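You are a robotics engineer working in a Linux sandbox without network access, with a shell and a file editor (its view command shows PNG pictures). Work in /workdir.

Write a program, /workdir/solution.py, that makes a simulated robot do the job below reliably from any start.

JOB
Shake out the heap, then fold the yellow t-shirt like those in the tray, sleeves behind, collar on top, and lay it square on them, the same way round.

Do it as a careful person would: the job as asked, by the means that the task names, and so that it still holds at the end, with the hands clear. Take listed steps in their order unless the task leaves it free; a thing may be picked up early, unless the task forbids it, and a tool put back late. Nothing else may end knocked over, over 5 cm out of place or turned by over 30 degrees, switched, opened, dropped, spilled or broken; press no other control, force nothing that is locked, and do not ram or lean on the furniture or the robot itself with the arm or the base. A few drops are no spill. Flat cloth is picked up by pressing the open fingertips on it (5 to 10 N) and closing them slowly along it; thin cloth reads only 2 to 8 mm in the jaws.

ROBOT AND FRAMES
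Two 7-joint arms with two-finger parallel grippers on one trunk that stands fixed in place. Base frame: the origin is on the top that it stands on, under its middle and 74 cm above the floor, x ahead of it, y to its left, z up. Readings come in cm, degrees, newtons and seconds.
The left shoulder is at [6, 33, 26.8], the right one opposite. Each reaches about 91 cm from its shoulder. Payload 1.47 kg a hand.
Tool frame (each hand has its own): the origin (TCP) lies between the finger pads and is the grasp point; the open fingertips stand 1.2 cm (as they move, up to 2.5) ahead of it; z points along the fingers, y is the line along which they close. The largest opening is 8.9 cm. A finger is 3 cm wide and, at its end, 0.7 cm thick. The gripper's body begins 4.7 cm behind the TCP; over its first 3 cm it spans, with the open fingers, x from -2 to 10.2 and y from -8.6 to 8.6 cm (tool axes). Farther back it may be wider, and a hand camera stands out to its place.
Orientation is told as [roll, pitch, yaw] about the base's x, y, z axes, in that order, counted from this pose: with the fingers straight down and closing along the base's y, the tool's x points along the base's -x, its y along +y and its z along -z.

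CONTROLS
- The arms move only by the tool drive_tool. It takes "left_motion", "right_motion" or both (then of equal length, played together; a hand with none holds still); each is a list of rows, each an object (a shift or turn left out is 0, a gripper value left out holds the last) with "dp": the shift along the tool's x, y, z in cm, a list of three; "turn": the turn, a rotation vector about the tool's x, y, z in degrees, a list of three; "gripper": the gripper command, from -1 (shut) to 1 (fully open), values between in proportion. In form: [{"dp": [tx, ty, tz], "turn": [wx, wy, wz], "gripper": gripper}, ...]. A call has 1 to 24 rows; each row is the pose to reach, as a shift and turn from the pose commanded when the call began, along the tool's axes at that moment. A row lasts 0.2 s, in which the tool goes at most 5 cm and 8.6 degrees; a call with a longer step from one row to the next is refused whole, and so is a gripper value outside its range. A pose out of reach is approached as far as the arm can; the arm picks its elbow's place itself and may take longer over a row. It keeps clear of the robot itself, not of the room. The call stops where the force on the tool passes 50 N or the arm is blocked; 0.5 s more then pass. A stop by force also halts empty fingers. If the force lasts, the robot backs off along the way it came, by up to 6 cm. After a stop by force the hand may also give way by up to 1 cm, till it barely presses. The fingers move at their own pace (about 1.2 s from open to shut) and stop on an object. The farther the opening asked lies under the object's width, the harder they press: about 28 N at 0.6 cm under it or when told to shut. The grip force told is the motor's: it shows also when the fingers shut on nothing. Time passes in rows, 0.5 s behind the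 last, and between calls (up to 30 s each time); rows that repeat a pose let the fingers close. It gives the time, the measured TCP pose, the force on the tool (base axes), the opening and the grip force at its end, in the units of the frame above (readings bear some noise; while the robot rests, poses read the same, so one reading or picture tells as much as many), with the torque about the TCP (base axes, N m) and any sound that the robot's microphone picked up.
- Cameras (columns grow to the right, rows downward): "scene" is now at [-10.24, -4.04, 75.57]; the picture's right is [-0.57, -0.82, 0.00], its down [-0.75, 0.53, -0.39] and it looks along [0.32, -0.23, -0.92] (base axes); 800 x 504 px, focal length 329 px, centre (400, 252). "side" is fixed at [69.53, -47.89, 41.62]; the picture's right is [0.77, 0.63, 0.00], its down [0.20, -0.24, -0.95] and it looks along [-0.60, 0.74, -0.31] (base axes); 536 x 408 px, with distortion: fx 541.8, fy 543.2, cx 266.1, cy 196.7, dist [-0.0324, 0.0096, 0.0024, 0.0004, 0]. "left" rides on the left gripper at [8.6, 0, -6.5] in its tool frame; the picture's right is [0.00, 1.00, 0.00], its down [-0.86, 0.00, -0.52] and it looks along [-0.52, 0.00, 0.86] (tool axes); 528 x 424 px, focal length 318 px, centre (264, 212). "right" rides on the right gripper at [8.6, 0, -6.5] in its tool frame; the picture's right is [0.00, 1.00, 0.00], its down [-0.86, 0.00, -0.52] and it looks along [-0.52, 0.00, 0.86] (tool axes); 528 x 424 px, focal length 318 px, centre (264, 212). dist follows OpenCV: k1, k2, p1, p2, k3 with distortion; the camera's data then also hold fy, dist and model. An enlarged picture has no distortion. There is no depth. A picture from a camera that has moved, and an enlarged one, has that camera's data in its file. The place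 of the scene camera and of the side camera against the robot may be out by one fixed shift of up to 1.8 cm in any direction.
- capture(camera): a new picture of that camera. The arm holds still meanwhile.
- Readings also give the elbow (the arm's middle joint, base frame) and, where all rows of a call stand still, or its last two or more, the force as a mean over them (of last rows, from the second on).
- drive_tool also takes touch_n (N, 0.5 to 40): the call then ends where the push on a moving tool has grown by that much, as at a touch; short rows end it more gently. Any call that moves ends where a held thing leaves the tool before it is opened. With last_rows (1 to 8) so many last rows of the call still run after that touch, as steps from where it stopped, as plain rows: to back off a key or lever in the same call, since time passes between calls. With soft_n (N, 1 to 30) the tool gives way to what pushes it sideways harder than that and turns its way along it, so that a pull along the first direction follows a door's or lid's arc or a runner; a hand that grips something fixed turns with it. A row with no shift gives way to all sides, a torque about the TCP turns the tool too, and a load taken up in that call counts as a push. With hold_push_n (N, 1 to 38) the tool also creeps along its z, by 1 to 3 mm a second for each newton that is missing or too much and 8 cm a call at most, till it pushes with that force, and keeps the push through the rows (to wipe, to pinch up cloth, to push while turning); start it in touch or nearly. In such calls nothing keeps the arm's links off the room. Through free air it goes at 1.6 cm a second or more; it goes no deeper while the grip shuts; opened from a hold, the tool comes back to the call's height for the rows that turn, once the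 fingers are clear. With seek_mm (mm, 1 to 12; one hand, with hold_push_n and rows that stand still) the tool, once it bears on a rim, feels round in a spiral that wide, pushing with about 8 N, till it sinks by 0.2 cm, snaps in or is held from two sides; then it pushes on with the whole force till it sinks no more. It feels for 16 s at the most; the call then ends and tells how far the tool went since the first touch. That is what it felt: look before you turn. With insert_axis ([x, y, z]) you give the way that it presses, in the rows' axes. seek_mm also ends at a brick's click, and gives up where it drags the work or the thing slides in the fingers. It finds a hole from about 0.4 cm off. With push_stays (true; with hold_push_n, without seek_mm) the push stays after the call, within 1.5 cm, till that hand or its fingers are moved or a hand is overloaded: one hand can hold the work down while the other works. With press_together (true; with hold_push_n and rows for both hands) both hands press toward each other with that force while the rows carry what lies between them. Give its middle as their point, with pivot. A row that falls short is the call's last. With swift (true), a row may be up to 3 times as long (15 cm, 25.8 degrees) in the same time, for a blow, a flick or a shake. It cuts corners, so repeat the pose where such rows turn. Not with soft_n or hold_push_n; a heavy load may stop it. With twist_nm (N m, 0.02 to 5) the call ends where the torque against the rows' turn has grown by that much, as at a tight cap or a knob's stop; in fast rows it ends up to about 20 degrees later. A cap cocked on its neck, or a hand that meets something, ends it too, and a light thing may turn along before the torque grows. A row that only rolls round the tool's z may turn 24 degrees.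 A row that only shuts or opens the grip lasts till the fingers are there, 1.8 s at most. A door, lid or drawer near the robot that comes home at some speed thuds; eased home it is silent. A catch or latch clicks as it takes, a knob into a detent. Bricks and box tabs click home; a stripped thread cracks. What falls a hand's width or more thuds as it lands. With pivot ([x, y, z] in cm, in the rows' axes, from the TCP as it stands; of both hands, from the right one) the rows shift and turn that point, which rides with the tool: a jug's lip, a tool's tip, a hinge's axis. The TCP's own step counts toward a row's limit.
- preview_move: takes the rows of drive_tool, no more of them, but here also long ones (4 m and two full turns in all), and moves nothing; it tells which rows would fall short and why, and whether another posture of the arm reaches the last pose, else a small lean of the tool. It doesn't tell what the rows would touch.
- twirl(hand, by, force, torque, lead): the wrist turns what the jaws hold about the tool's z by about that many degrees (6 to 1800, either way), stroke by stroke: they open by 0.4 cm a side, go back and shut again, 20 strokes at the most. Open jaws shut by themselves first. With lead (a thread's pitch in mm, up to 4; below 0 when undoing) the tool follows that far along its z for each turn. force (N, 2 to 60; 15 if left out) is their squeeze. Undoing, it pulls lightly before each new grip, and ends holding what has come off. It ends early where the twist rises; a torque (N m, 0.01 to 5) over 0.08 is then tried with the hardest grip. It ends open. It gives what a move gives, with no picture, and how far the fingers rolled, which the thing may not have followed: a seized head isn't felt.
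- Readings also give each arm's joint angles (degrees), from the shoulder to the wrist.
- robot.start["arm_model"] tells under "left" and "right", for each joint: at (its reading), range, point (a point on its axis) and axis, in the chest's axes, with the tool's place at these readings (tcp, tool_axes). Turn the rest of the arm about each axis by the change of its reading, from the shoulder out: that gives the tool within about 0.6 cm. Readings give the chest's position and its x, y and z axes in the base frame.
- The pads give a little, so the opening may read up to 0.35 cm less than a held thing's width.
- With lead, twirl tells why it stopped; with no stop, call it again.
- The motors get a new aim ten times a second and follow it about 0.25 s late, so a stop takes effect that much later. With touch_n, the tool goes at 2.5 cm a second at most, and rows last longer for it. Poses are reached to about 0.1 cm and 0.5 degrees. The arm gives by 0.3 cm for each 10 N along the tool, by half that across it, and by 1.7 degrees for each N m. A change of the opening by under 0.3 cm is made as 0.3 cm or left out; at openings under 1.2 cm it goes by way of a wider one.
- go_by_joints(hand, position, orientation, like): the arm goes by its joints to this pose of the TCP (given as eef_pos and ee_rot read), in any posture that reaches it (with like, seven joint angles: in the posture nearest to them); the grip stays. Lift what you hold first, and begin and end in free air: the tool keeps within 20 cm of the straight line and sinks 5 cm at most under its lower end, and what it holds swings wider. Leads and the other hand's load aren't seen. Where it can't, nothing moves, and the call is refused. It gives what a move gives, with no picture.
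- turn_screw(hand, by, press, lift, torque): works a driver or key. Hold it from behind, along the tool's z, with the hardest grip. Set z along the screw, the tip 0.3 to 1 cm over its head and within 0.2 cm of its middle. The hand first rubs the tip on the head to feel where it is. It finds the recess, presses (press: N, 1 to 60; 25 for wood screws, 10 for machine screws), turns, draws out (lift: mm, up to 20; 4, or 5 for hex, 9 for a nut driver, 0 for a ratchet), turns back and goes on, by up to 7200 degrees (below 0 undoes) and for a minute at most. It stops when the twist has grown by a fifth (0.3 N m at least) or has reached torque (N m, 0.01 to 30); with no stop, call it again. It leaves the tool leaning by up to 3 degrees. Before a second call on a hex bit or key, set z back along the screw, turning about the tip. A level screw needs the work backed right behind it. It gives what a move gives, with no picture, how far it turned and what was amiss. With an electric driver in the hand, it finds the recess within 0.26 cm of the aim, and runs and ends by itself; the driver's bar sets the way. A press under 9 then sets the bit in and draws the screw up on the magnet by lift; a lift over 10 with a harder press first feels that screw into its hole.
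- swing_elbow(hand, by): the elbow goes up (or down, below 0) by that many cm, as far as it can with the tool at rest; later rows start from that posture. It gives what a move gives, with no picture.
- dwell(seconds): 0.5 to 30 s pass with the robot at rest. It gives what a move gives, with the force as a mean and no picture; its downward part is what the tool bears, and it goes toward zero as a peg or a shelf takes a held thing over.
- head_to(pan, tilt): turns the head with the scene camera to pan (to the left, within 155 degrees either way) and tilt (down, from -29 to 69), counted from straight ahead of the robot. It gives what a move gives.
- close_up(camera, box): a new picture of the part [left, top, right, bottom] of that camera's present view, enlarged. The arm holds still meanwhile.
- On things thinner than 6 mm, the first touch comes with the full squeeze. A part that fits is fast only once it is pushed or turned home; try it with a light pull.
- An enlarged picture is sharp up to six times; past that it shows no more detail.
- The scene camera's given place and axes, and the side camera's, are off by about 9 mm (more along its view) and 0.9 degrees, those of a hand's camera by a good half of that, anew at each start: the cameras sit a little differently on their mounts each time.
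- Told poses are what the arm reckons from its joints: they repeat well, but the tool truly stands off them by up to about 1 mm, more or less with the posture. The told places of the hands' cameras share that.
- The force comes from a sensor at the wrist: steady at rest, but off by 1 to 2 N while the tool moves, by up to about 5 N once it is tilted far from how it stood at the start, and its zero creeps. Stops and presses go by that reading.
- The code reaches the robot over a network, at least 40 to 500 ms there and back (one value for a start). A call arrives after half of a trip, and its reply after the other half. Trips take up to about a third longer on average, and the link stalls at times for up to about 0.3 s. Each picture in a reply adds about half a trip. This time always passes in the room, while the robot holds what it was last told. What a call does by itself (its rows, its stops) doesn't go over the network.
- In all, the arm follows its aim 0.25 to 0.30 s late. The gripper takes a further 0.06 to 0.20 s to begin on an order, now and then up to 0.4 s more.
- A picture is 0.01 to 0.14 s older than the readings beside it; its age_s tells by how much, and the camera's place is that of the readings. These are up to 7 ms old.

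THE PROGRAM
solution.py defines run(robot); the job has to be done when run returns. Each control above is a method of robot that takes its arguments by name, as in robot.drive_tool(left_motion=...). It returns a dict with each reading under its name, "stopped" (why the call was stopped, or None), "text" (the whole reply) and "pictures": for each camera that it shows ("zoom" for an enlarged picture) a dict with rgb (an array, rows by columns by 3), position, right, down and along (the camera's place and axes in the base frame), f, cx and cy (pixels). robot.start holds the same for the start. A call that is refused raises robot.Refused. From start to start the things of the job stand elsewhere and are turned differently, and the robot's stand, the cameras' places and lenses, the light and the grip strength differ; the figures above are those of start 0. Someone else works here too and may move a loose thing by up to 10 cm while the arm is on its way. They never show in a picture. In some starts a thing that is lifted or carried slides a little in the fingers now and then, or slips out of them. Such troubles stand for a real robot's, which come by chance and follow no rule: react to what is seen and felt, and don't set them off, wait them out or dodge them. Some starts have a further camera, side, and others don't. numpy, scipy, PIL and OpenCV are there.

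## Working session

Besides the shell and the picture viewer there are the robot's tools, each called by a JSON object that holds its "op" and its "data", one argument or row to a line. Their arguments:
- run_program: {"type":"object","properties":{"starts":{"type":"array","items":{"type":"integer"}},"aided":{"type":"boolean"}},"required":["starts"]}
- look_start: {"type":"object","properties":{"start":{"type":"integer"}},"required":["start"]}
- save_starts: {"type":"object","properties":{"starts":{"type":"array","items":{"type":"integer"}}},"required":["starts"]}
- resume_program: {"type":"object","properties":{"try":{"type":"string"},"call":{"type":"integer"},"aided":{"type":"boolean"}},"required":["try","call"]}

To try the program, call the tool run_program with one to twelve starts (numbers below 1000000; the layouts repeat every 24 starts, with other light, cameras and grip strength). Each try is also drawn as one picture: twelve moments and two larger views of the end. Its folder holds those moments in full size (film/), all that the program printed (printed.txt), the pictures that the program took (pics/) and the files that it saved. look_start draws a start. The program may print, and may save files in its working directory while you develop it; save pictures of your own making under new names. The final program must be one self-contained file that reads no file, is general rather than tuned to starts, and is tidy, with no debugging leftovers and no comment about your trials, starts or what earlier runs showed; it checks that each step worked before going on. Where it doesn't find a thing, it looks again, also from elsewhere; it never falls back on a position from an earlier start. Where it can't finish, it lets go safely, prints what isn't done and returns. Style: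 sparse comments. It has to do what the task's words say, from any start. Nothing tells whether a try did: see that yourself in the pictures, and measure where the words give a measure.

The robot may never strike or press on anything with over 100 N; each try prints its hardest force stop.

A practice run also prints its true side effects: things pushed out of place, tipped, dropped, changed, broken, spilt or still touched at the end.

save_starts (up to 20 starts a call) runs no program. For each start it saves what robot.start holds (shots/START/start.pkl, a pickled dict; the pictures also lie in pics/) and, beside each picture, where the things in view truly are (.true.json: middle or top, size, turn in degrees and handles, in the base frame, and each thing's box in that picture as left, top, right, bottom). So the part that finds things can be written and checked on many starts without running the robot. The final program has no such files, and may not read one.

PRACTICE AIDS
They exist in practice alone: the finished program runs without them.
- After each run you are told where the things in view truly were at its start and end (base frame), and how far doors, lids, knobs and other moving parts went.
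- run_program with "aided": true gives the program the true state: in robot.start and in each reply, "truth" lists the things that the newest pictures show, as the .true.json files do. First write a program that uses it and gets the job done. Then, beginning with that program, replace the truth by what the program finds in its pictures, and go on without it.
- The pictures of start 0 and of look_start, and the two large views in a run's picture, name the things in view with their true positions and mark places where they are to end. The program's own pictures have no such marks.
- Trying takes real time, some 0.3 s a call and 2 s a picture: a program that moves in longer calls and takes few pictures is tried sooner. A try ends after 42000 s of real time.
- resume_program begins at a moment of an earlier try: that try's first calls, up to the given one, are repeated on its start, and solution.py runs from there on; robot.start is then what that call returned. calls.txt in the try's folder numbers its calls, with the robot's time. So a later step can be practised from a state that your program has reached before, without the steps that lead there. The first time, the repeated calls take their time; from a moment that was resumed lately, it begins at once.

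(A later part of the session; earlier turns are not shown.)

View /workdir/view/a.jpg

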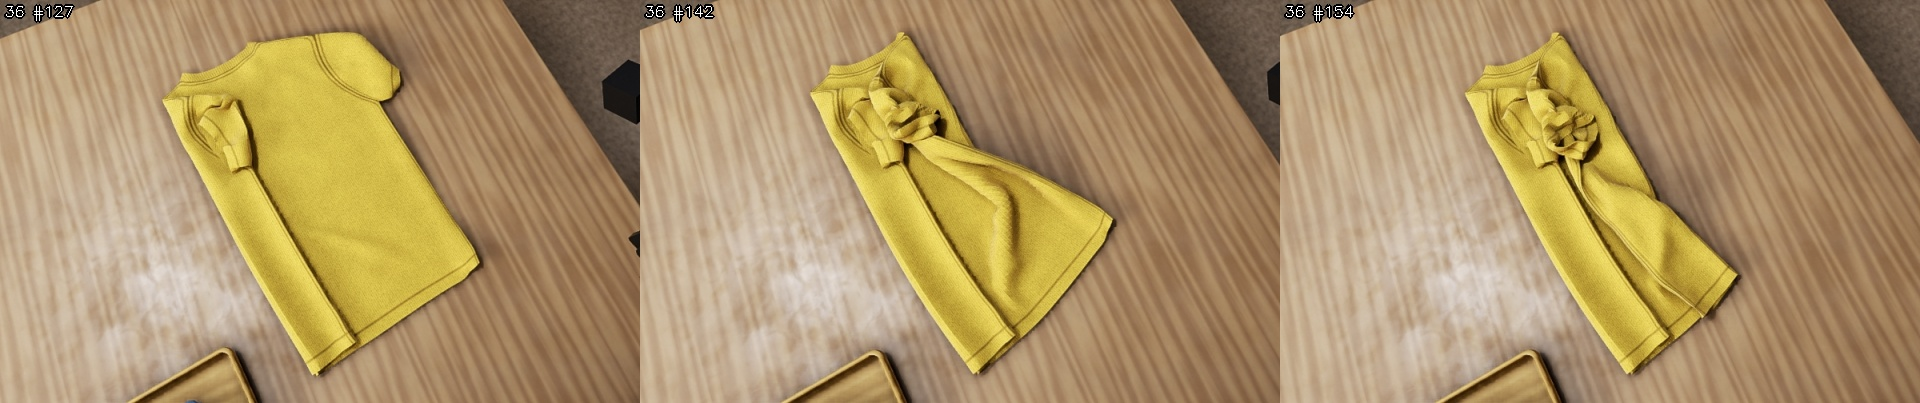

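```bash
cd /workdir; wc -l src/*.py; cat src/a_motion.py
```

```text
  391 src/a_motion.py
  397 src/b_vision.py
  268 src/c_moves.py
  411 src/d_job.py
 1467 total
"""Shake out a heaped t-shirt, fold it and stack it on the pile in the tray.

Units are cm, degrees and newtons, in the robot's base frame.
"""
import contextlib
import itertools
import re

import cv2
import numpy as np
from scipy import ndimage
from scipy.optimize import least_squares
from scipy.spatial import cKDTree
from scipy.spatial.transform import Rotation

HANDS = ("left", "right")
OTHER = {"left": "right", "right": "left"}
SIDE = {"left": 1, "right": -1}
SHOULDER = {hand: np.array([6.0, 33.0 * SIDE[hand], 26.8]) for hand in HANDS}
UPPER_ARM, FOREARM, WRIST_OFFSET, HAND_LENGTH = 29.8, 35.1, 7.6, 24.7
FULL_OPENING = 8.9
TOOL_DOWN = np.diag([-1.0, 1.0, -1.0])

# A pose is [x, y, z, heading of the tool's x, lean of the wrist to x and to y, opening].
XY, Z, HEADING, LEAN, OPENING = slice(0, 2), 2, 3, slice(4, 6), 6


class Setback(Exception):
    """A step did not work; the job can go on from a fresh look."""


class OutOfReach(Setback):
    """The arms cannot do a move; nothing has been moved."""


class Spoilt(Exception):
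    """The shirt has to be shaken out again."""


class GiveUp(Exception):
    """The job cannot be finished."""


def unit(vector):
    vector = np.asarray(vector, float)
    return vector / np.maximum(np.linalg.norm(vector, axis=-1, keepdims=True), 1e-9)


def length(vector):
    return np.linalg.norm(vector, axis=-1)


def direction(angle):
    return np.stack([np.cos(np.radians(angle)), np.sin(np.radians(angle))], -1)


def bearing(vector):
    vector = np.asarray(vector, float)
    return np.degrees(np.arctan2(vector[..., 1], vector[..., 0]))


def wrap(angle):
    return (angle + 180) % 360 - 180


def lifted(xy, z):
    xy = np.asarray(xy, float)
    return np.concatenate([xy, np.full(xy.shape[:-1] + (1,), float(z))], -1)


def pose(xy, z, heading, lean=(0, 0), opening=0.0):
    return np.array([xy[0], xy[1], z, heading, lean[0], lean[1], opening], float)


def altered(base, xy=None, z=None, heading=None, lean=None, opening=None):
    result = base.copy()
    for index, value in ((XY, xy), (Z, z), (HEADING, heading), (LEAN, lean), (OPENING, opening)):
        if value is not None:
            result[index] = value
    return result


def tool_axes(poses):
    lean = np.radians(length(poses[..., LEAN]))[..., None]
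    tool_z = -np.concatenate([np.sin(lean) * unit(poses[..., LEAN]), np.cos(lean)], -1)
    tool_x = unit(np.cross(tool_z, lifted(direction(poses[..., HEADING] + 90), 0)))
    return np.stack([tool_x, np.cross(tool_z, tool_x), tool_z], -1)


def tip_reach(opening):
    """How far the fingertips stand ahead of the TCP."""
    return 5.5 * np.sqrt(1 - (opening / 11 - 0.164) ** 2) - 3.0


def at_tips(poses, sign=1):
    """Poses of the TCP as poses of the point between the fingertips, or back with sign -1."""
    result = np.array(poses, float)
    result[..., :3] += sign * tip_reach(result[..., OPENING:]) * tool_axes(result)[..., 2]
    return result


def azimuth(hand, xy):
    """Bearing from the shoulder, continuous on the way through the robot's middle."""
    inward = -70 * SIDE[hand]
    return wrap(bearing(np.asarray(xy)[..., :2] - SHOULDER[hand][:2]) - inward) + inward


def rest_pose(hand, behind=False):
    x, y, z = (-20, 27, 34) if behind else (30, 50, 24)
    return pose((x, y * SIDE[hand]), z, azimuth(hand, (x, y * SIDE[hand])), opening=3.0)


def swing(hand, start, goal, count=6):
    """Way points from start to goal round the arm's own column, tucked in where they pass the mast."""
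    def polar(at):
        return np.r_[azimuth(hand, at), length(at[XY] - SHOULDER[hand][:2]), at[2:]]

    knots, marks = [polar(start), polar(goal)], [0, 1]
    behind = [abs(knot[0]) > 105 for knot in knots]
    if behind[0] != behind[1]:
        turns = [knot[HEADING] - knot[0] for knot in knots]
        for share, angle in zip((1 / 3, 2 / 3), (135, 75) if behind[0] else (75, 135)):
            angle *= -SIDE[hand]
            knots.insert(-1, pose((angle, 19.5), max(start[Z], goal[Z]), angle + np.interp(share, (0, 1), turns),
                                  opening=goal[OPENING]))
        marks = np.linspace(0, 1, 4)
    way = np.stack([np.interp(np.linspace(0, 1, count + 1)[1:], marks, column) for column in np.transpose(knots)], -1)
    way[:, XY] = SHOULDER[hand][:2] + way[:, 1:2] * direction(way[:, 0])
    return list(way)


def subdivide(ways, step, turn):
    """Cuts the hands' ways (start included) into common rows."""
    ways = {hand: np.array(way) for hand, way in ways.items()}
    need = 1e-3
    for way in ways.values():
        change = np.diff(way, axis=0)
        axes = tool_axes(way[:-1] + np.multiply.outer(np.linspace(0, 1, 13), change))
        cosines = (np.sum(axes[1:] * axes[:-1], axis=(-1, -2)) - 1) / 2
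        angle = 12 * np.degrees(np.arccos(np.clip(cosines, -1, 1))).max(0)
        need = np.maximum(need, np.maximum(length(change[:, :3]) / step, angle / turn))
    marks = np.concatenate([i + np.arange(1, n + 1) / n for i, n in enumerate(np.ceil(need))])
    return {hand: np.stack([np.interp(marks, np.arange(len(way)), column) for column in way.T], -1)
            for hand, way in ways.items()}


def arm_spheres(hand, poses):
    """A rough sphere model of the arm with its elbow up, and its margin to the joint limits."""
    axes = tool_axes(poses)
    tool_x, tool_y, tool_z = axes[..., 0], axes[..., 1], axes[..., 2]
    tcp, shoulder = poses[:, :3], SHOULDER[hand]
    top = tcp - HAND_LENGTH * tool_z
    outward = unit((top - shoulder) * (1, 1, 0))
    across = np.cross((0, 0, 1), outward)
    offset = unit(np.cross(across, tool_z))
    for _ in range(2):
        wrist = top + WRIST_OFFSET * offset
        span = length(wrist - shoulder)[:, None]
        line = unit(wrist - shoulder)
        foot = np.clip((span ** 2 + UPPER_ARM ** 2 - FOREARM ** 2) / (2 * span), -29, 29)
        up = unit(np.cross(line, across))
        elbow = shoulder + foot * line + np.sqrt(UPPER_ARM ** 2 - foot ** 2) * up
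        forearm = unit(elbow - wrist)
        forearm = unit(forearm + 0.23 * np.cross(across, forearm))
        offset = unit(forearm - tool_z * np.sum(forearm * tool_z, -1, keepdims=True) + 0.1 * offset)
    roll = np.degrees(np.arccos(np.clip(-np.sum(offset * tool_x, -1), -1, 1)))
    roll = np.maximum(roll, np.abs(poses[:, HEADING] - azimuth(hand, top)) - 30)
    bend = np.degrees(np.arccos(np.clip(-np.sum(forearm * tool_z, -1), -1, 1)))
    downward = np.degrees(np.arcsin(np.clip(np.sum(np.cross(forearm, across) * tool_z, -1), -1, 1)))
    limits = np.min([span[:, 0] - 12.5, 64.5 - span[:, 0], (172 - roll) / 6, (bend - 10) / 3,
                     downward / 3 + 1, (200 - np.abs(azimuth(hand, top))) / 3], axis=0)
    body = tcp - 8 * tool_z
    spheres = [(tcp, 2.5), (body + 4 * tool_y, 3.5), (body - 4 * tool_y, 3.5),
               (body + 10 * tool_x, 2.8), (tcp - 16 * tool_z, 4.5), (top, 5), (wrist, 5.5)]
    spheres += [(wrist + share * (elbow - wrist), 5.5) for share in (0.25, 0.5, 0.75, 1)]
    spheres += [((elbow + shoulder) / 2, 7)]
    return np.stack([np.c_[centre, np.full(len(poses), radius)] for centre, radius in spheres], 1), limits


MAST = np.array([(0, 0, 2, 4.8), (3, 0, 8, 3), (-7, 0, 6, 4), (-12.2, 0, 76.5, 6)]
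                + [(np.interp(z, (12, 28, 42, 56, 70), (-0.4, -5, -7.3, -6.9, -13.4)), 0, z,
                    np.interp(z, (12, 28, 42, 56, 70), (1.4, 2.3, 0.1, 6.2, 3.1))) for z in range(12, 70, 5)])
MAST_BERTH = np.outer((0, 0, 0, 0, 0, -0.9, 2.2, 2, -0.7, -1, 5.5, 0), (0, 0, 0, 1))
COLUMNS = {hand: np.array([(*SHOULDER[hand][:2], z, r) for z, r in ((2, 6.5), (10, 6), (18, 6), (27, 9))])
           for hand in HANDS}
LEANS = np.vstack([(0, 0)] + [size * direction(np.arange(count) * 360 / count)
                              for size, count in ((9, 8), (18, 12), (28, 12), (42, 12), (60, 12))])


def gap(spheres, others):
    spheres, others = spheres[..., :, None, :].astype(np.float32), others[..., None, :, :].astype(np.float32)
    apart = np.sqrt(sum((spheres[..., axis] - others[..., axis]) ** 2 for axis in range(3)))
    return (apart - spheres[..., 3] - others[..., 3]).min(axis=(-1, -2))


def arm_room(hand, poses):
    """The arm's spheres, and its least room in cm to the trunk, the table and the joint limits."""
    spheres, limits = arm_spheres(hand, poses.reshape(-1, 7))
    height = (spheres[:, 1:, 2] - spheres[:, 1:, 3]).min(1)
    room = np.min([limits, 2 * height - 3, gap(spheres + MAST_BERTH, MAST), gap(spheres, COLUMNS[OTHER[hand]]),
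                   gap(spheres[:, :6], COLUMNS[hand])], axis=0)
    return spheres.reshape(poses.shape[:-1] + (-1, 4)), room.reshape(poses.shape[:-1])


def cheapest_chain(costs, changes):
    total, trail = costs[0], []
    for cost in costs[1:]:
        trail.append((total + changes).argmin(1))
        total = (total + changes).min(1) + cost
    chain = [total.argmin()]
    for before in trail[::-1]:
        chain.append(before[chain[-1]])
    return chain[::-1]


class Posture:
    """The leans open to one hand along a way of its fingertips; the first pose is kept as it is."""

    def __init__(self, hand, tips):
        options = np.repeat(np.array(tips)[:, None], len(LEANS), 1)
        pinching = (options[..., Z] < 4) & (options[..., OPENING] > 3.5)
        closing = direction(options[..., HEADING] + 90)
        rocking = np.sum(closing * LEANS, -1)
        options[..., LEAN] += LEANS - (pinching * np.clip(rocking, -7, 7))[..., None] * closing
        self.options = at_tips(options.reshape(-1, 7), -1).reshape(options.shape)
        self.spheres, self.room = arm_room(hand, self.options)
        self.effort = length(LEANS) / 60 + (length(LEANS) / 60) ** 2 + pinching * ((rocking / 13) ** 4 + (length(LEANS) / 30) ** 4)
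        self.effort[0, 1:] = 1e6
        self.doubt = 1.5 * pinching[:, :1]

    def choose(self, other=None):
        room = self.room if other is None else np.minimum(self.room, gap(self.spheres, other[:, None]))
        costs = self.effort + np.maximum(3 + self.doubt - room, 0) ** 2 / 2
        self.chain = np.arange(len(costs)), cheapest_chain(costs, (length(LEANS - LEANS[:, None]) / 25) ** 2)
        self.way, self.margins, self.cost = self.options[self.chain], room[self.chain], costs[self.chain][1:].sum()
        return self.spheres[self.chain]

    def distrust(self, index):
        """Asks for more room round a pose that the arm turned out not to reach."""
        self.doubt[max(index - 1, 1):index + 2] += 2
        self.effort[index, self.chain[1][index]] += 10


class Route:
    """Ways for the hands' postures, cut into stages, with the tools leant so that the arms keep clear."""

    def __init__(self, starts, postures, counts):
        self.starts, self.postures, self.counts = starts, postures, counts
        spheres = {hand: postures[hand].choose() if hand in postures else arm_room(hand, starts[hand][None])[0]
                   for hand in HANDS}
        for hand in [*postures, *postures][:2 * len(postures) - 1]:
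            spheres[hand] = postures[hand].choose(spheres[OTHER[hand]])
        cuts = np.cumsum([1, *counts])
        self.ways = {hand: posture.way for hand, posture in postures.items()}
        self.stages = [{hand: list(way[start:end]) for hand, way in self.ways.items()}
                       for start, end in zip(cuts, cuts[1:])]
        self.margin = min(posture.margins[1:].min() for posture in postures.values())
        self.cost = sum(posture.cost for posture in postures.values())

    def replanned(self):
        return Route(self.starts, self.postures, self.counts)

    def landmarks(self, count):
        """The indices of the poses that best describe the route."""
        points = np.hstack([way[:, :6] * (1, 1, 1, 0.15, 0.4, 0.4) for way in self.ways.values()])
        kept = list(range(len(points)))
        while len(kept) > count + 1:
            before, at, after = points[kept[:-2]], points[kept[1:-1]], points[kept[2:]]
            del kept[1 + np.argmin(length(at - before) + length(after - at) - 0.9 * length(after - before))]
        return kept[1:]


class Arms:
    """Moves the hands along ways, which are lists of poses, one list a hand."""

    def __init__(self, robot):
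        self.robot = robot
        self.state = robot.start
        self.opening = {hand: self.width(hand) for hand in HANDS}

    def call(self, name, **arguments):
        reply = getattr(self.robot, name)(**arguments)
        if "left_eef_pos" in reply:
            self.state = reply
        return reply

    def width(self, hand):
        return self.state[hand + "_width"]

    def force(self, hand):
        return np.array(self.state[hand + "_ft_force"], float)

    def at(self, hand):
        """The commanded pose: the measured one less what the arm gives under its load."""
        turn = Rotation.from_euler("xyz", self.state[hand + "_ee_rot"], degrees=True)
        axes = turn.as_matrix() @ TOOL_DOWN
        position = np.array(self.state[hand + "_eef_pos"]) - 0.025 * self.force(hand)
        lean = unit(-axes[:2, 2]) * np.degrees(np.arccos(np.clip(-axes[2, 2], -1, 1)))
        near = azimuth(hand, position) + SIDE[hand] * self.state[hand + "_joint angles"][6]
        return pose(position, position[2], near + wrap(bearing(axes[:, 0]) - near), lean, self.opening[hand])

    def motions(self, rows):
        result = {}
        for hand, poses in rows.items():
            start = self.at(hand)
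            frame = tool_axes(start)
            shifts = (poses[:, :3] - start[:3]) @ frame
            turns = Rotation.from_matrix(frame.T @ tool_axes(poses)).as_rotvec(degrees=True)
            grips = np.clip(2 * poses[:, OPENING] / FULL_OPENING - 1, -1, 1)
            result[hand + "_motion"] = [{"dp": dp.tolist(), "turn": turn.tolist(), "gripper": float(grip)}
                                        for dp, turn, grip in zip(shifts, turns, grips)]
        return result

    def follow(self, ways, step=4.0, **options):
        """Step is the travel a row; longer ones are run swiftly. A row that falls short is skipped."""
        if step > 4.2:
            options["swift"] = True
        skips = 0
        while any(len(way) for way in ways.values()):
            rows = subdivide({hand: [self.at(hand), *way] for hand, way in ways.items()},
                             step, min(2.2 * step, 22) if step > 4.2 else 7.0)
            total = len(next(iter(rows.values())))
            count = -(-total // -(-total // 24))
            try:
                reply = self.call("drive_tool", **self.motions({hand: rows[hand][:count] for hand in rows}), **options)
            except self.robot.Refused as refusal:
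                raise Setback(f"a move was refused: {refusal}")
            short = re.search(r"out of reach[^:]*: row (\d+)", reply["text"])
            if short and int(short[1]) < count:
                count, skips = int(short[1]), skips + 1
            self.opening.update({hand: poses[count - 1, OPENING] for hand, poses in rows.items()})
            if reply["stopped"] and "touch_n" in options:
                return
            if reply["stopped"] or skips > 6:
                raise Setback(reply["stopped"] or "the way is out of reach")
            ways = {hand: poses[count:] for hand, poses in rows.items()}
        if any(length(self.at(hand)[XY] - poses[-1, XY]) > 2 for hand, poses in rows.items()):
            raise Setback("a hand did not arrive")

    def vetted(self, route, tries=6):
        """The route, replanned till the robot's own preview finds it in reach, or None."""
        for _ in range(tries):
            route = route.replanned()
            marks = route.landmarks(24)
            try:
                reply = self.call("preview_move", **self.motions({hand: way[marks] for hand, way in route.ways.items()}))
            except self.robot.Refused:
                return route if route.margin > 0 else None
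            short = re.findall(r"(left|right) hand would fall short: row (\d+)", reply["text"])
            if not short:
                return route
            for hand, row in short:
                print("short", hand, marks[int(row) - 1], route.ways[hand][marks[int(row) - 1]], route.postures[hand].margins[marks[int(row) - 1]])  # DEV
                route.postures[hand].distrust(marks[int(row) - 1])
        return None

    def poses(self):
        return {hand: self.at(hand) for hand in HANDS}

    def tip(self, hand):
        return at_tips(self.at(hand))

    def route(self, tips):
        postures = {hand: Posture(hand, [self.tip(hand), *way]) for hand, way in tips.items()}
        return Route(self.poses(), postures, [len(next(iter(tips.values())))])

    def park(self, behind, hands=HANDS):
        """Takes the hands out of the camera's way, elbows up and wrists unwound."""
        goals = {hand: rest_pose(hand, behind) for hand in hands}
        far = [hand for hand in hands if length(self.at(hand)[:4] - goals[hand][:4]) > 3]
        while far:
            ways = {hand: swing(hand, self.tip(hand), at_tips(goals[hand])) for hand in far}
            route = self.route(ways)
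            if route.margin < 2:
                route = max([route] + [self.route({hand: ways[hand]}) for hand in far], key=lambda r: r.margin)
            try:
                self.follow(route.stages[0], 9.0)
            except Setback:
                pass
            far = [hand for hand in far if hand not in route.stages[0]]
        for hand, goal in goals.items():
            angles = self.state[hand + "_joint angles"]
            if max(abs(angles[2]), abs(angles[4])) > 25 or length(self.at(hand)[:4] - goal[:4]) > 10:
                like = [-SIDE[hand] * float(goal[HEADING]), -35.0, 0.0, 140.0, 0.0, 75.0, 0.0]
                try:
                    self.call("go_by_joints", hand=hand, position=goal[:3].tolist(),
                              orientation=[0.0, 0.0, float(wrap(goal[HEADING] + 180))], like=like)
                except self.robot.Refused:
                    pass
```

```bash
cd /workdir; cat src/b_vision.py
```

```text
def disc(radius):
    return cv2.getStructuringElement(cv2.MORPH_ELLIPSE, (2 * max(int(radius), 1) + 1,) * 2)


def grid(x_range, y_range, step):
    return np.stack(np.meshgrid(np.arange(*x_range, step), np.arange(*y_range, step), indexing="ij"), -1)


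class Frame:
    """A frame on the table: v runs along the given bearing, u to the right of it."""

    def __init__(self, origin, angle):
        self.origin, self.angle = np.array(origin, float), float(angle)
        self.u, self.v = direction(angle - 90), direction(angle)

    def place(self, uv):
        return self.origin + np.asarray(uv, float) @ np.array([self.u, self.v])

    def local(self, xy):
        return (np.asarray(xy) - self.origin) @ np.array([self.u, self.v]).T

    def moved(self, along, across=0.0):
        return Frame(self.place((across, along)), self.angle)

    def toward(self, other, share):
        return Frame(self.origin + share * (other.origin - self.origin), self.angle + share * (other.angle - self.angle))


def between(left, right):
    """The frame midway between two points, with u toward the right one."""
    return Frame((left + right) / 2, wrap(bearing(right - left) + 90))


class View:
    """A head camera picture; the correction is a turn and shift on the mount and a fixed shift."""

    def __init__(self, picture, correction, gains=1.0):
        self.picture, self.gains = picture, gains
        axes = np.array([picture[key] for key in ("right", "down", "along")]).T
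        self.axes = axes @ Rotation.from_rotvec(correction[:3], degrees=True).as_matrix()
        self.position = picture["position"] + axes @ correction[3:6] + correction[6:]
        self.focal, self.centre = picture["f"], np.array([picture["cx"], picture["cy"]])

    @property
    def rgb(self):
        return (self.picture["rgb"] * self.gains / 255).astype(np.float32)

    def project(self, points):
        local = (np.asarray(points, float) - self.position) @ self.axes
        return self.centre + self.focal * local[..., :2] / np.maximum(local[..., 2:], 1.0)

    def unproject(self, pixels, z):
        rays = lifted((np.asarray(pixels) - self.centre) / self.focal, 1) @ self.axes.T
        return (self.position + rays * (z - self.position[2]) / np.minimum(rays[..., 2:], -0.01))[..., :2]

    def scale(self, point):
        return self.focal / ((np.asarray(point) - self.position) @ self.axes[:, 2])

    def sample(self, image, points, outside=0.0):
        pixels = self.project(points)
        return ndimage.map_coordinates(image.astype(np.float32), [pixels[..., 1], pixels[..., 0]],
                                       order=1, cval=outside)

    def colours(self):
        hue, saturation, value = cv2.split(cv2.cvtColor(cv2.GaussianBlur(self.rgb, (0, 0), 1), cv2.COLOR_RGB2HSV))
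        lit = value > 0.12
        return {"yellow": lit & (hue > 37) & (hue < 68) & (saturation > 0.35) & (hue + 30 * saturation > 60),
                "shaded": lit & (hue > 31) & (hue < 68) & (hue + 30 * saturation > 56) & (saturation > 0.35),
                "green": lit & (hue > 85) & (hue < 175) & (saturation > 0.12),
                "blue": lit & (hue > 190) & (hue < 250) & (saturation > 0.25),
                "red": (value > 0.4) & ((hue < 18) | (hue > 345)) & (saturation > 0.53)}

    def blobs(self, mask, z):
        """The outlines on the plane z of the mask's patches."""
        contours, _ = cv2.findContours(mask.astype(np.uint8), cv2.RETR_EXTERNAL, cv2.CHAIN_APPROX_NONE)
        shapes = [self.unproject(contour[:, 0], z) for contour in contours if len(contour) > 40]
        return [Outline(shape) for shape in shapes if length(shape).max() < 130]


class Outline:
    """A closed anticlockwise curve on the table, evenly sampled."""
    STEP = 0.25

    def __init__(self, points, smooth=1.0):
        points = np.asarray(points, float)
        area = cv2.contourArea(points.astype(np.float32), oriented=True)
        closed = np.vstack([points, points[:1]])[::1 if area > 0 else -1]
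        run = np.r_[0, np.cumsum(length(np.diff(closed, axis=0)))]
        marks = np.linspace(0, run[-1], max(int(run[-1] / self.STEP), 8), endpoint=False)
        even = np.stack([np.interp(marks, run, column) for column in closed.T], -1)
        self.points = ndimage.gaussian_filter1d(even, smooth, axis=0, mode="wrap")
        self.area = abs(area)
        moments = cv2.moments(self.points.astype(np.float32))
        self.centre = np.array([moments["m10"], moments["m01"]]) / max(moments["m00"], 1e-6)
        self.normals = self.outward(0.75)
        self.tree = cKDTree(self.points)

    def ahead(self, distance):
        return np.roll(self.points, -int(round(distance / self.STEP)), axis=0)

    def outward(self, span):
        return unit(self.ahead(span) - self.ahead(-span))[:, ::-1] * (1, -1)

    def bends(self, span):
        """The turn at each point, positive at outer corners."""
        return wrap(bearing(self.ahead(span) - self.points) - bearing(self.points - self.ahead(-span)))

    def outside(self, points):
        """Signed distance, positive outside."""
        distance, index = self.tree.query(points)
        return distance * np.sign(np.sum((points - self.points[index]) * self.normals[index], -1) + 1e-9)


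class Head:
    def __init__(self, arms):
        self.arms = arms
        self.correction, self.gains = np.zeros(9), np.ones(3)
        self.sightings = []
        self.aim = self.wide = None

    def view(self, picture):
        return View(picture, self.correction, self.gains)

    def look(self, pan=0.0, tilt=62.0):
        if self.aim != (pan, tilt):
            self.arms.call("head_to", pan=float(pan), tilt=float(tilt))
            self.aim = (pan, tilt)
        self.wide = self.arms.call("capture", camera="scene")["pictures"]["scene"]
        return self.view(self.wide)

    def shows(self, xy):
        pixels = self.view(self.wide).project(lifted(xy, 0.6))
        return np.all((pixels > 3) & (pixels < np.array(self.wide["rgb"].shape[1::-1]) - 4))

    def zoom(self, points, border):
        """An enlarged view of the points with a border in cm."""
        view, points = self.view(self.wide), np.atleast_2d(points)
        size = np.array(self.wide["rgb"].shape[1::-1])
        pixels = view.project(points)
        extent = np.ptp(pixels, axis=0) + 2 * border * view.scale(points.mean(0))
        half = size * np.clip((extent / size).max(), 1 / 5.5, 0.98) / 2
        middle = np.clip((pixels.min(0) + pixels.max(0)) / 2, half, size - half)
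        box = [int(edge) for edge in (*(middle - half), *(middle + half))]
        return self.view(self.arms.call("close_up", camera="scene", box=box)["pictures"]["zoom"])

    def balance_white(self):
        """Takes the white of the robot's own shoulders as neutral."""
        view = View(self.wide, self.correction)
        spots = np.vstack([lifted(grid((-2, 2), (-2, 2), 0.25).reshape(-1, 2) + SHOULDER[hand][:2], 30)
                           for hand in HANDS])
        white = np.array([np.median(view.sample(channel, spots)) for channel in cv2.split(view.rgb)])
        self.gains = np.clip(white.mean() / np.maximum(white, 0.01), 0.8, 1.25)

    def sight_fingertips(self, hand):
        """Finds the shut black fingertips and refits the camera's correction to the sightings that agree."""
        at = self.arms.at(hand)
        view = self.zoom(at_tips(at)[:3], 7)
        clearness, pixel = find_fingertips(view, at)
        if clearness < 0.6:
            return
        self.sightings.append((clearness, view.picture, at_tips(at)[:3], pixel))
        self.sightings.sort(key=lambda sighting: -sighting[0])
        while True:
            self.correction = least_squares(lambda guess: np.r_[self.misses(guess).ravel() / 0.1, guess / 1.5],
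                                            np.zeros(9)).x
            if length(self.misses(self.correction)).max() < 0.25:
                return
            self.sightings.pop()

    def misses(self, correction):
        views = [(View(picture, correction), tip, pixel) for _, picture, tip, pixel in self.sightings]
        return np.array([(view.project(tip) - pixel) / view.scale(tip) for view, tip, pixel in views])


def find_fingertips(view, at):
    """How clearly the colourless fingertips stand out, and at which pixel."""
    tip = at_tips(at)[:3]
    scale, expected = view.scale(tip), view.project(tip)
    reach = int(4 * scale)

    def silhouette(back):
        corners = [(x * wide, y * thick, z) for x in (-1, 1) for y in (-1, 1)
                   for wide, thick, z in ((1.3, 0.6, 0), (1.55, 0.7, -0.3), (1.55, 0.7, -back))]
        pixels = view.project(tip + np.array(corners) @ tool_axes(at).T) - expected + reach
        hull = cv2.convexHull(np.round(16 * pixels).astype(np.int32))
        return cv2.fillConvexPoly(np.zeros((2 * reach + 1,) * 2, np.uint8), hull, 1, shift=4)

    inner = silhouette(1.5)
    rim = cv2.dilate(inner, disc(0.5 * scale)) & ~silhouette(5.0)
    rgb = cv2.GaussianBlur(view.rgb, (0, 0), 1.5)
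    colour = np.log(np.clip(np.ptp(rgb, axis=-1) + 0.3 * np.maximum(rgb.max(-1) - 0.3, 0), 0.05, 0.16))
    contrast = cv2.filter2D(colour, -1, rim / rim.sum() - inner / inner.sum())
    rows, columns = np.indices(contrast.shape)
    contrast[np.hypot(columns - expected[0], rows - expected[1]) > 4.5 * scale] = 0
    _, best, _, pixel = cv2.minMaxLoc(contrast)
    return best, np.array(pixel, float)


class Table:
    """The top's edges, where the wood's warm colour falls off, and the things on it as obstacles."""

    def __init__(self, ahead, astern=None):
        def edge(view, angle, span, nearest):
            red, _, blue = cv2.split(cv2.GaussianBlur(view.rgb, (0, 0), 1))
            warmth = 0.7 * np.log(np.maximum(red - blue, 0.04)) + 0.3 * np.log(red + 0.02)
            lines = view.sample(warmth, lifted(Frame((0, 0), angle).place(grid(span, (nearest, 110), 0.5)), 0), np.nan)
            drops = ndimage.correlate1d(lines, np.clip(np.arange(7, -8, -1), -3, 3) / 18, axis=1)
            drop = np.percentile(np.nan_to_num(drops), 45, axis=0)
            found = np.flatnonzero((drop > 0.17) & (drop == ndimage.maximum_filter1d(drop, 21)))
            return nearest + found[0] / 2 if len(found) else 110.0

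        self.front = edge(ahead, 0, (-28, 28), 25)
        self.left = edge(ahead, 90, (24, min(self.front, 60) - 1), 36)
        self.right = edge(ahead, -90, (1 - min(self.front, 60), -24), 36)
        self.back = edge(astern, 180, (-20, 20), 55) if astern else 5.0
        self.pile = None

    def inside(self, xy):
        x, y = np.moveaxis(xy, -1, 0)
        return np.min([self.front - x, self.back + x, self.left - y, self.right + y], axis=0)

    def clear(self, xy):
        """Distance from the tray, the arms' feet and the mast's foot."""
        xy = np.asarray(xy, float)
        beyond = np.abs(self.pile.frame.local(xy)) - self.pile.size / 2 - 3.3
        tray = length(np.maximum(beyond, 0)) + np.minimum(beyond.max(-1), 0)
        return np.min([tray, length(xy) - 5] + [length(xy - SHOULDER[hand][:2]) - 6.5 for hand in HANDS], axis=0)


class Packet:
    """The rectangle round a folded shirt; v points to the end nearest the given bearing."""

    def __init__(self, outline, near):
        def bulk(angle):
            sides = np.abs(outline.normals @ direction(angle)) < 0.3
            base = outline.normals @ direction(angle) < -0.95
            return wrap(4 * (bearing(outline.outward(2.5)[sides | base]) - angle)) / 4

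        angle = cv2.minAreaRect(outline.points.astype(np.float32))[2]
        angle += 90 * round(wrap(near - angle) / 90)
        for _ in range(2):
            off = np.sort(bulk(angle))
            angle += off[len(off) // 5:len(off) - len(off) // 5].mean() if len(off) else 0
        local = Frame((0, 0), angle).local(outline.points)
        self.frame = Frame(Frame((0, 0), angle).place((local.min(0) + local.max(0)) / 2), angle)
        self.size = np.ptp(local, axis=0)
        self.outline = outline
        self.fill = outline.area / self.size.prod()


def find_pile(view, z):
    """The top shirt of the pile, with v toward its collar: the end with the neck's hollow."""
    mask = cv2.morphologyEx(view.colours()["green"].astype(np.uint8), cv2.MORPH_OPEN, disc(1))
    for outline in view.blobs(cv2.morphologyEx(mask, cv2.MORPH_CLOSE, disc(2)), z):
        _, size, angle = cv2.minAreaRect(outline.points.astype(np.float32))
        if min(size) > 14 and max(size) < 32 and outline.area > 0.75 * np.prod(size) and length(outline.centre) < 80:
            def hollow(packet):
                end = np.stack([np.linspace(-0.45, 0.45, 19), np.full(19, 0.5)], -1) * packet.size
                return outline.outside(packet.frame.place(end)).mean()
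            lengthwise = angle + (90 if size[1] > size[0] else 0)
            return max((Packet(outline, lengthwise + turn) for turn in (0, 180)), key=hollow)
    return None


def find_shirt(view, table, z=0.6):
    """The shirt's outline; on the pile only its lit top counts, as the tray's wood resembles it in shade."""
    colours = view.colours()
    scale = view.focal / 80
    sure = cv2.morphologyEx(colours["yellow"].astype(np.uint8), cv2.MORPH_OPEN, disc(0.4 * scale))
    near = cv2.distanceTransform(1 - sure, cv2.DIST_L2, 3) < 2.5 * scale
    yellow = near & (colours["shaded"] | colours["blue"] | colours["red"]) if z < PILE_TOP else sure
    yellow = cv2.morphologyEx(yellow.astype(np.uint8), cv2.MORPH_CLOSE, disc(0.25 * scale))
    yellow = cv2.morphologyEx(yellow, cv2.MORPH_OPEN, disc(0.25 * scale))
    found = [outline for outline in view.blobs(yellow, z) if outline.area > 80 and table.inside(outline.centre) > -8]

    def solid(outline):
        inner = outline.centre + np.multiply.outer((0.2, 0.4, 0.6), outline.points - outline.centre)
        return view.sample(sure, lifted(inner, z)).mean()

    return max((outline for outline in found if solid(outline) > 0.4), key=lambda o: o.area, default=None)


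def hemmed(view, outline, z=0.6):
    """For each outline point, how clearly a stitch line runs along the edge a hem's width inside."""
    depths = np.arange(0.3, 2.8, 0.05)
    points = outline.points[:, None] - outline.outward(1.0)[:, None] * depths[:, None]
    profile = view.sample(np.log(view.rgb[..., :2].mean(-1) + 0.02), lifted(points, z))
    profile = ndimage.gaussian_filter(profile, (1.2, 1.0), mode=("wrap", "nearest"))
    groove = np.minimum(profile[:, :-12], profile[:, 12:]) - profile[:, 6:-6]
    depth = groove[:, 6:32].max(1)
    stitched = (depth > 0.07) & (depth < 0.45) & (np.abs(outline.bends(1.0)) < 35)
    return ndimage.uniform_filter1d(stitched.astype(float), 21, mode="wrap")


HALF_SHIRT = np.array([(0, 0), (15.9, 0), (15.9, 27.5), (18.9, 26), (24.5, 35.2), (13.4, 40.6),
                       (6.2, 43), (4.8, 44), (0, 42)])
SHIRT = Outline(np.vstack([HALF_SHIRT, HALF_SHIRT[-2:0:-1] * (-1, 1)])).points[::4]
BODY = SHIRT[(np.abs(SHIRT[:, 0]) < 12.5) | (SHIRT[:, 1] < 24)]
PILE_TOP = 4.4


class Sight:
    """The yellow shirt as one enlarged picture shows it."""

    def __init__(self, view, outline):
        self.view, self.outline = view, outline
        self.hemmed = hemmed(view, outline)

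    def has_moved(self, view, table):
        """Whether a later view, in which the arms may hide some of the shirt, shows it elsewhere."""
        now = find_shirt(view, table)
        return now is not None and np.sum(self.outline.outside(now.points) > 1.8) * now.STEP > 8

    def on_pile(self, pile):
        """The folded shirt on the pile; it is thickest at its fold, and its far edges are seen at their top."""
        outline, pixels = self.outline, self.view.project(lifted(self.outline.points, PILE_TOP + 2))
        thickness = np.interp(pile.frame.local(outline.points)[:, 1], (-9, 5, 12), (2.6, 2.0, 0.4))
        far = np.sum(outline.outward(3) * unit(outline.points - self.view.position[:2]), -1)
        heights = PILE_TOP + 0.3 + thickness * (0.6 + 0.4 * np.clip(2 * far, -1, 1))
        return Packet(Outline(self.view.unproject(pixels, heights[:, None])), pile.frame.angle)

    def chest_print(self):
        """The points, four to a square cm, at which the print on the chest shows."""
        points = grid((-30, 30), (-30, 30), 0.5).reshape(-1, 2) + self.outline.centre
        hull = Outline(cv2.convexHull(self.outline.points.astype(np.float32))[:, 0])
        points, colours = points[hull.outside(points) < 0], self.view.colours()
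        return points[self.view.sample(colours["blue"] | colours["red"], lifted(points, 0.6)) > 0.5]

    def face_up(self):
        return len(self.chest_print()) > 45

    def cuffs(self):
        """For each outline point, how much it looks like the middle of a cuff that lies free."""
        outline = self.outline
        normals = outline.outward(1.5)

        def recedes(start, end):
            return np.clip(np.sum(unit(outline.ahead(start) - outline.ahead(end)) * normals, -1), 0, 0.85) / 0.85

        free = np.max([(0.4 + recedes(span, span + 2.5)) * (0.4 + recedes(-span, -span - 2.5)) for span in (4, 5.5)], 0)
        straight = 1 / (1 + (outline.bends(2.0) / 45) ** 2)
        outlying = length(outline.points - outline.centre)
        outlying /= outlying.max()
        return ndimage.uniform_filter1d((self.hemmed + 0.2) * free / 2 * straight * outlying, 9, mode="wrap")

    def edge(self, index):
        return self.outline.points[index], self.outline.outward(1.5)[index]

    def edge_near(self, xy):
        return self.edge(self.outline.tree.query(xy)[1])

    def fit(self, frame, model, reach=6.0):
        """Slides the model onto the outline."""
        outline = self.outline
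        for limit in np.geomspace(reach, 0.6, 24):
            points = frame.place(model)
            distance, index = outline.tree.query(points)
            weight = 1 / (1 + (distance / limit) ** 2)
            normals, arms = outline.normals[index], points - frame.origin
            slopes = np.c_[normals, np.radians(arms[:, 0] * normals[:, 1] - arms[:, 1] * normals[:, 0])]
            gaps = np.sum((outline.points[index] - points) * normals, -1)
            step = np.linalg.lstsq(np.vstack([slopes * weight[:, None], np.eye(3) / 2]),
                                   np.r_[gaps * weight, 0, 0, 0], rcond=None)[0]
            frame = Frame(frame.origin + step[:2], frame.angle + step[2])
        return frame

    def misfit(self, frame, model):
        return np.abs(self.outline.outside(frame.place(model)))

    def hem_side(self, known=None):
        """The frame in the middle of a long, straight, hemmed stretch of the outline, if there is one."""
        outline, likely = self.outline, self.hemmed
        if known:
            likely = np.maximum(likely, np.all(np.abs(known.local(outline.points)) < (17, 2.5), -1))
        level = likely * (np.abs(outline.bends(3.0)) < 35)
        run = ndimage.uniform_filter1d(level, int(24 / outline.STEP), mode="wrap") * (np.abs(outline.bends(11)) < 30)
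        middle = run.argmax()
        return Frame(outline.points[middle], bearing(-outline.outward(10)[middle])) if run[middle] > 0.55 else None

    def hem(self, known=None):
        """The shirt's frame and the two ends of its hem, if most of the hem lies straight."""
        frame = self.hem_side(known)
        if frame is None:
            return None
        near = np.roll(self.outline.points, 90 - self.outline.tree.query(frame.origin)[1], axis=0)[:180]
        start, end = (np.argmax(frame.local(near) @ (side, -1)) for side in (-1, 1))
        frame = between(near[start], near[end])
        straight = np.abs(frame.local(near[start:end])[:, 1]).max(initial=0) < 2.8
        return (frame, near[[start, end]]) if straight and 21 < length(near[end] - near[start]) < 35 else None

    def outermost(self, frame, side, low, high):
        """The u, counted outward, and the v of the cloth's farthest point to one side between two heights."""
        local = frame.local(self.outline.points) * (side, 1)
        return max(local[(local[:, 1] > low) & (local[:, 1] < high)].tolist(), default=(0, low))

    def extent(self, frame, side, low, high):
        return self.outermost(frame, side, low, high)[0]
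```

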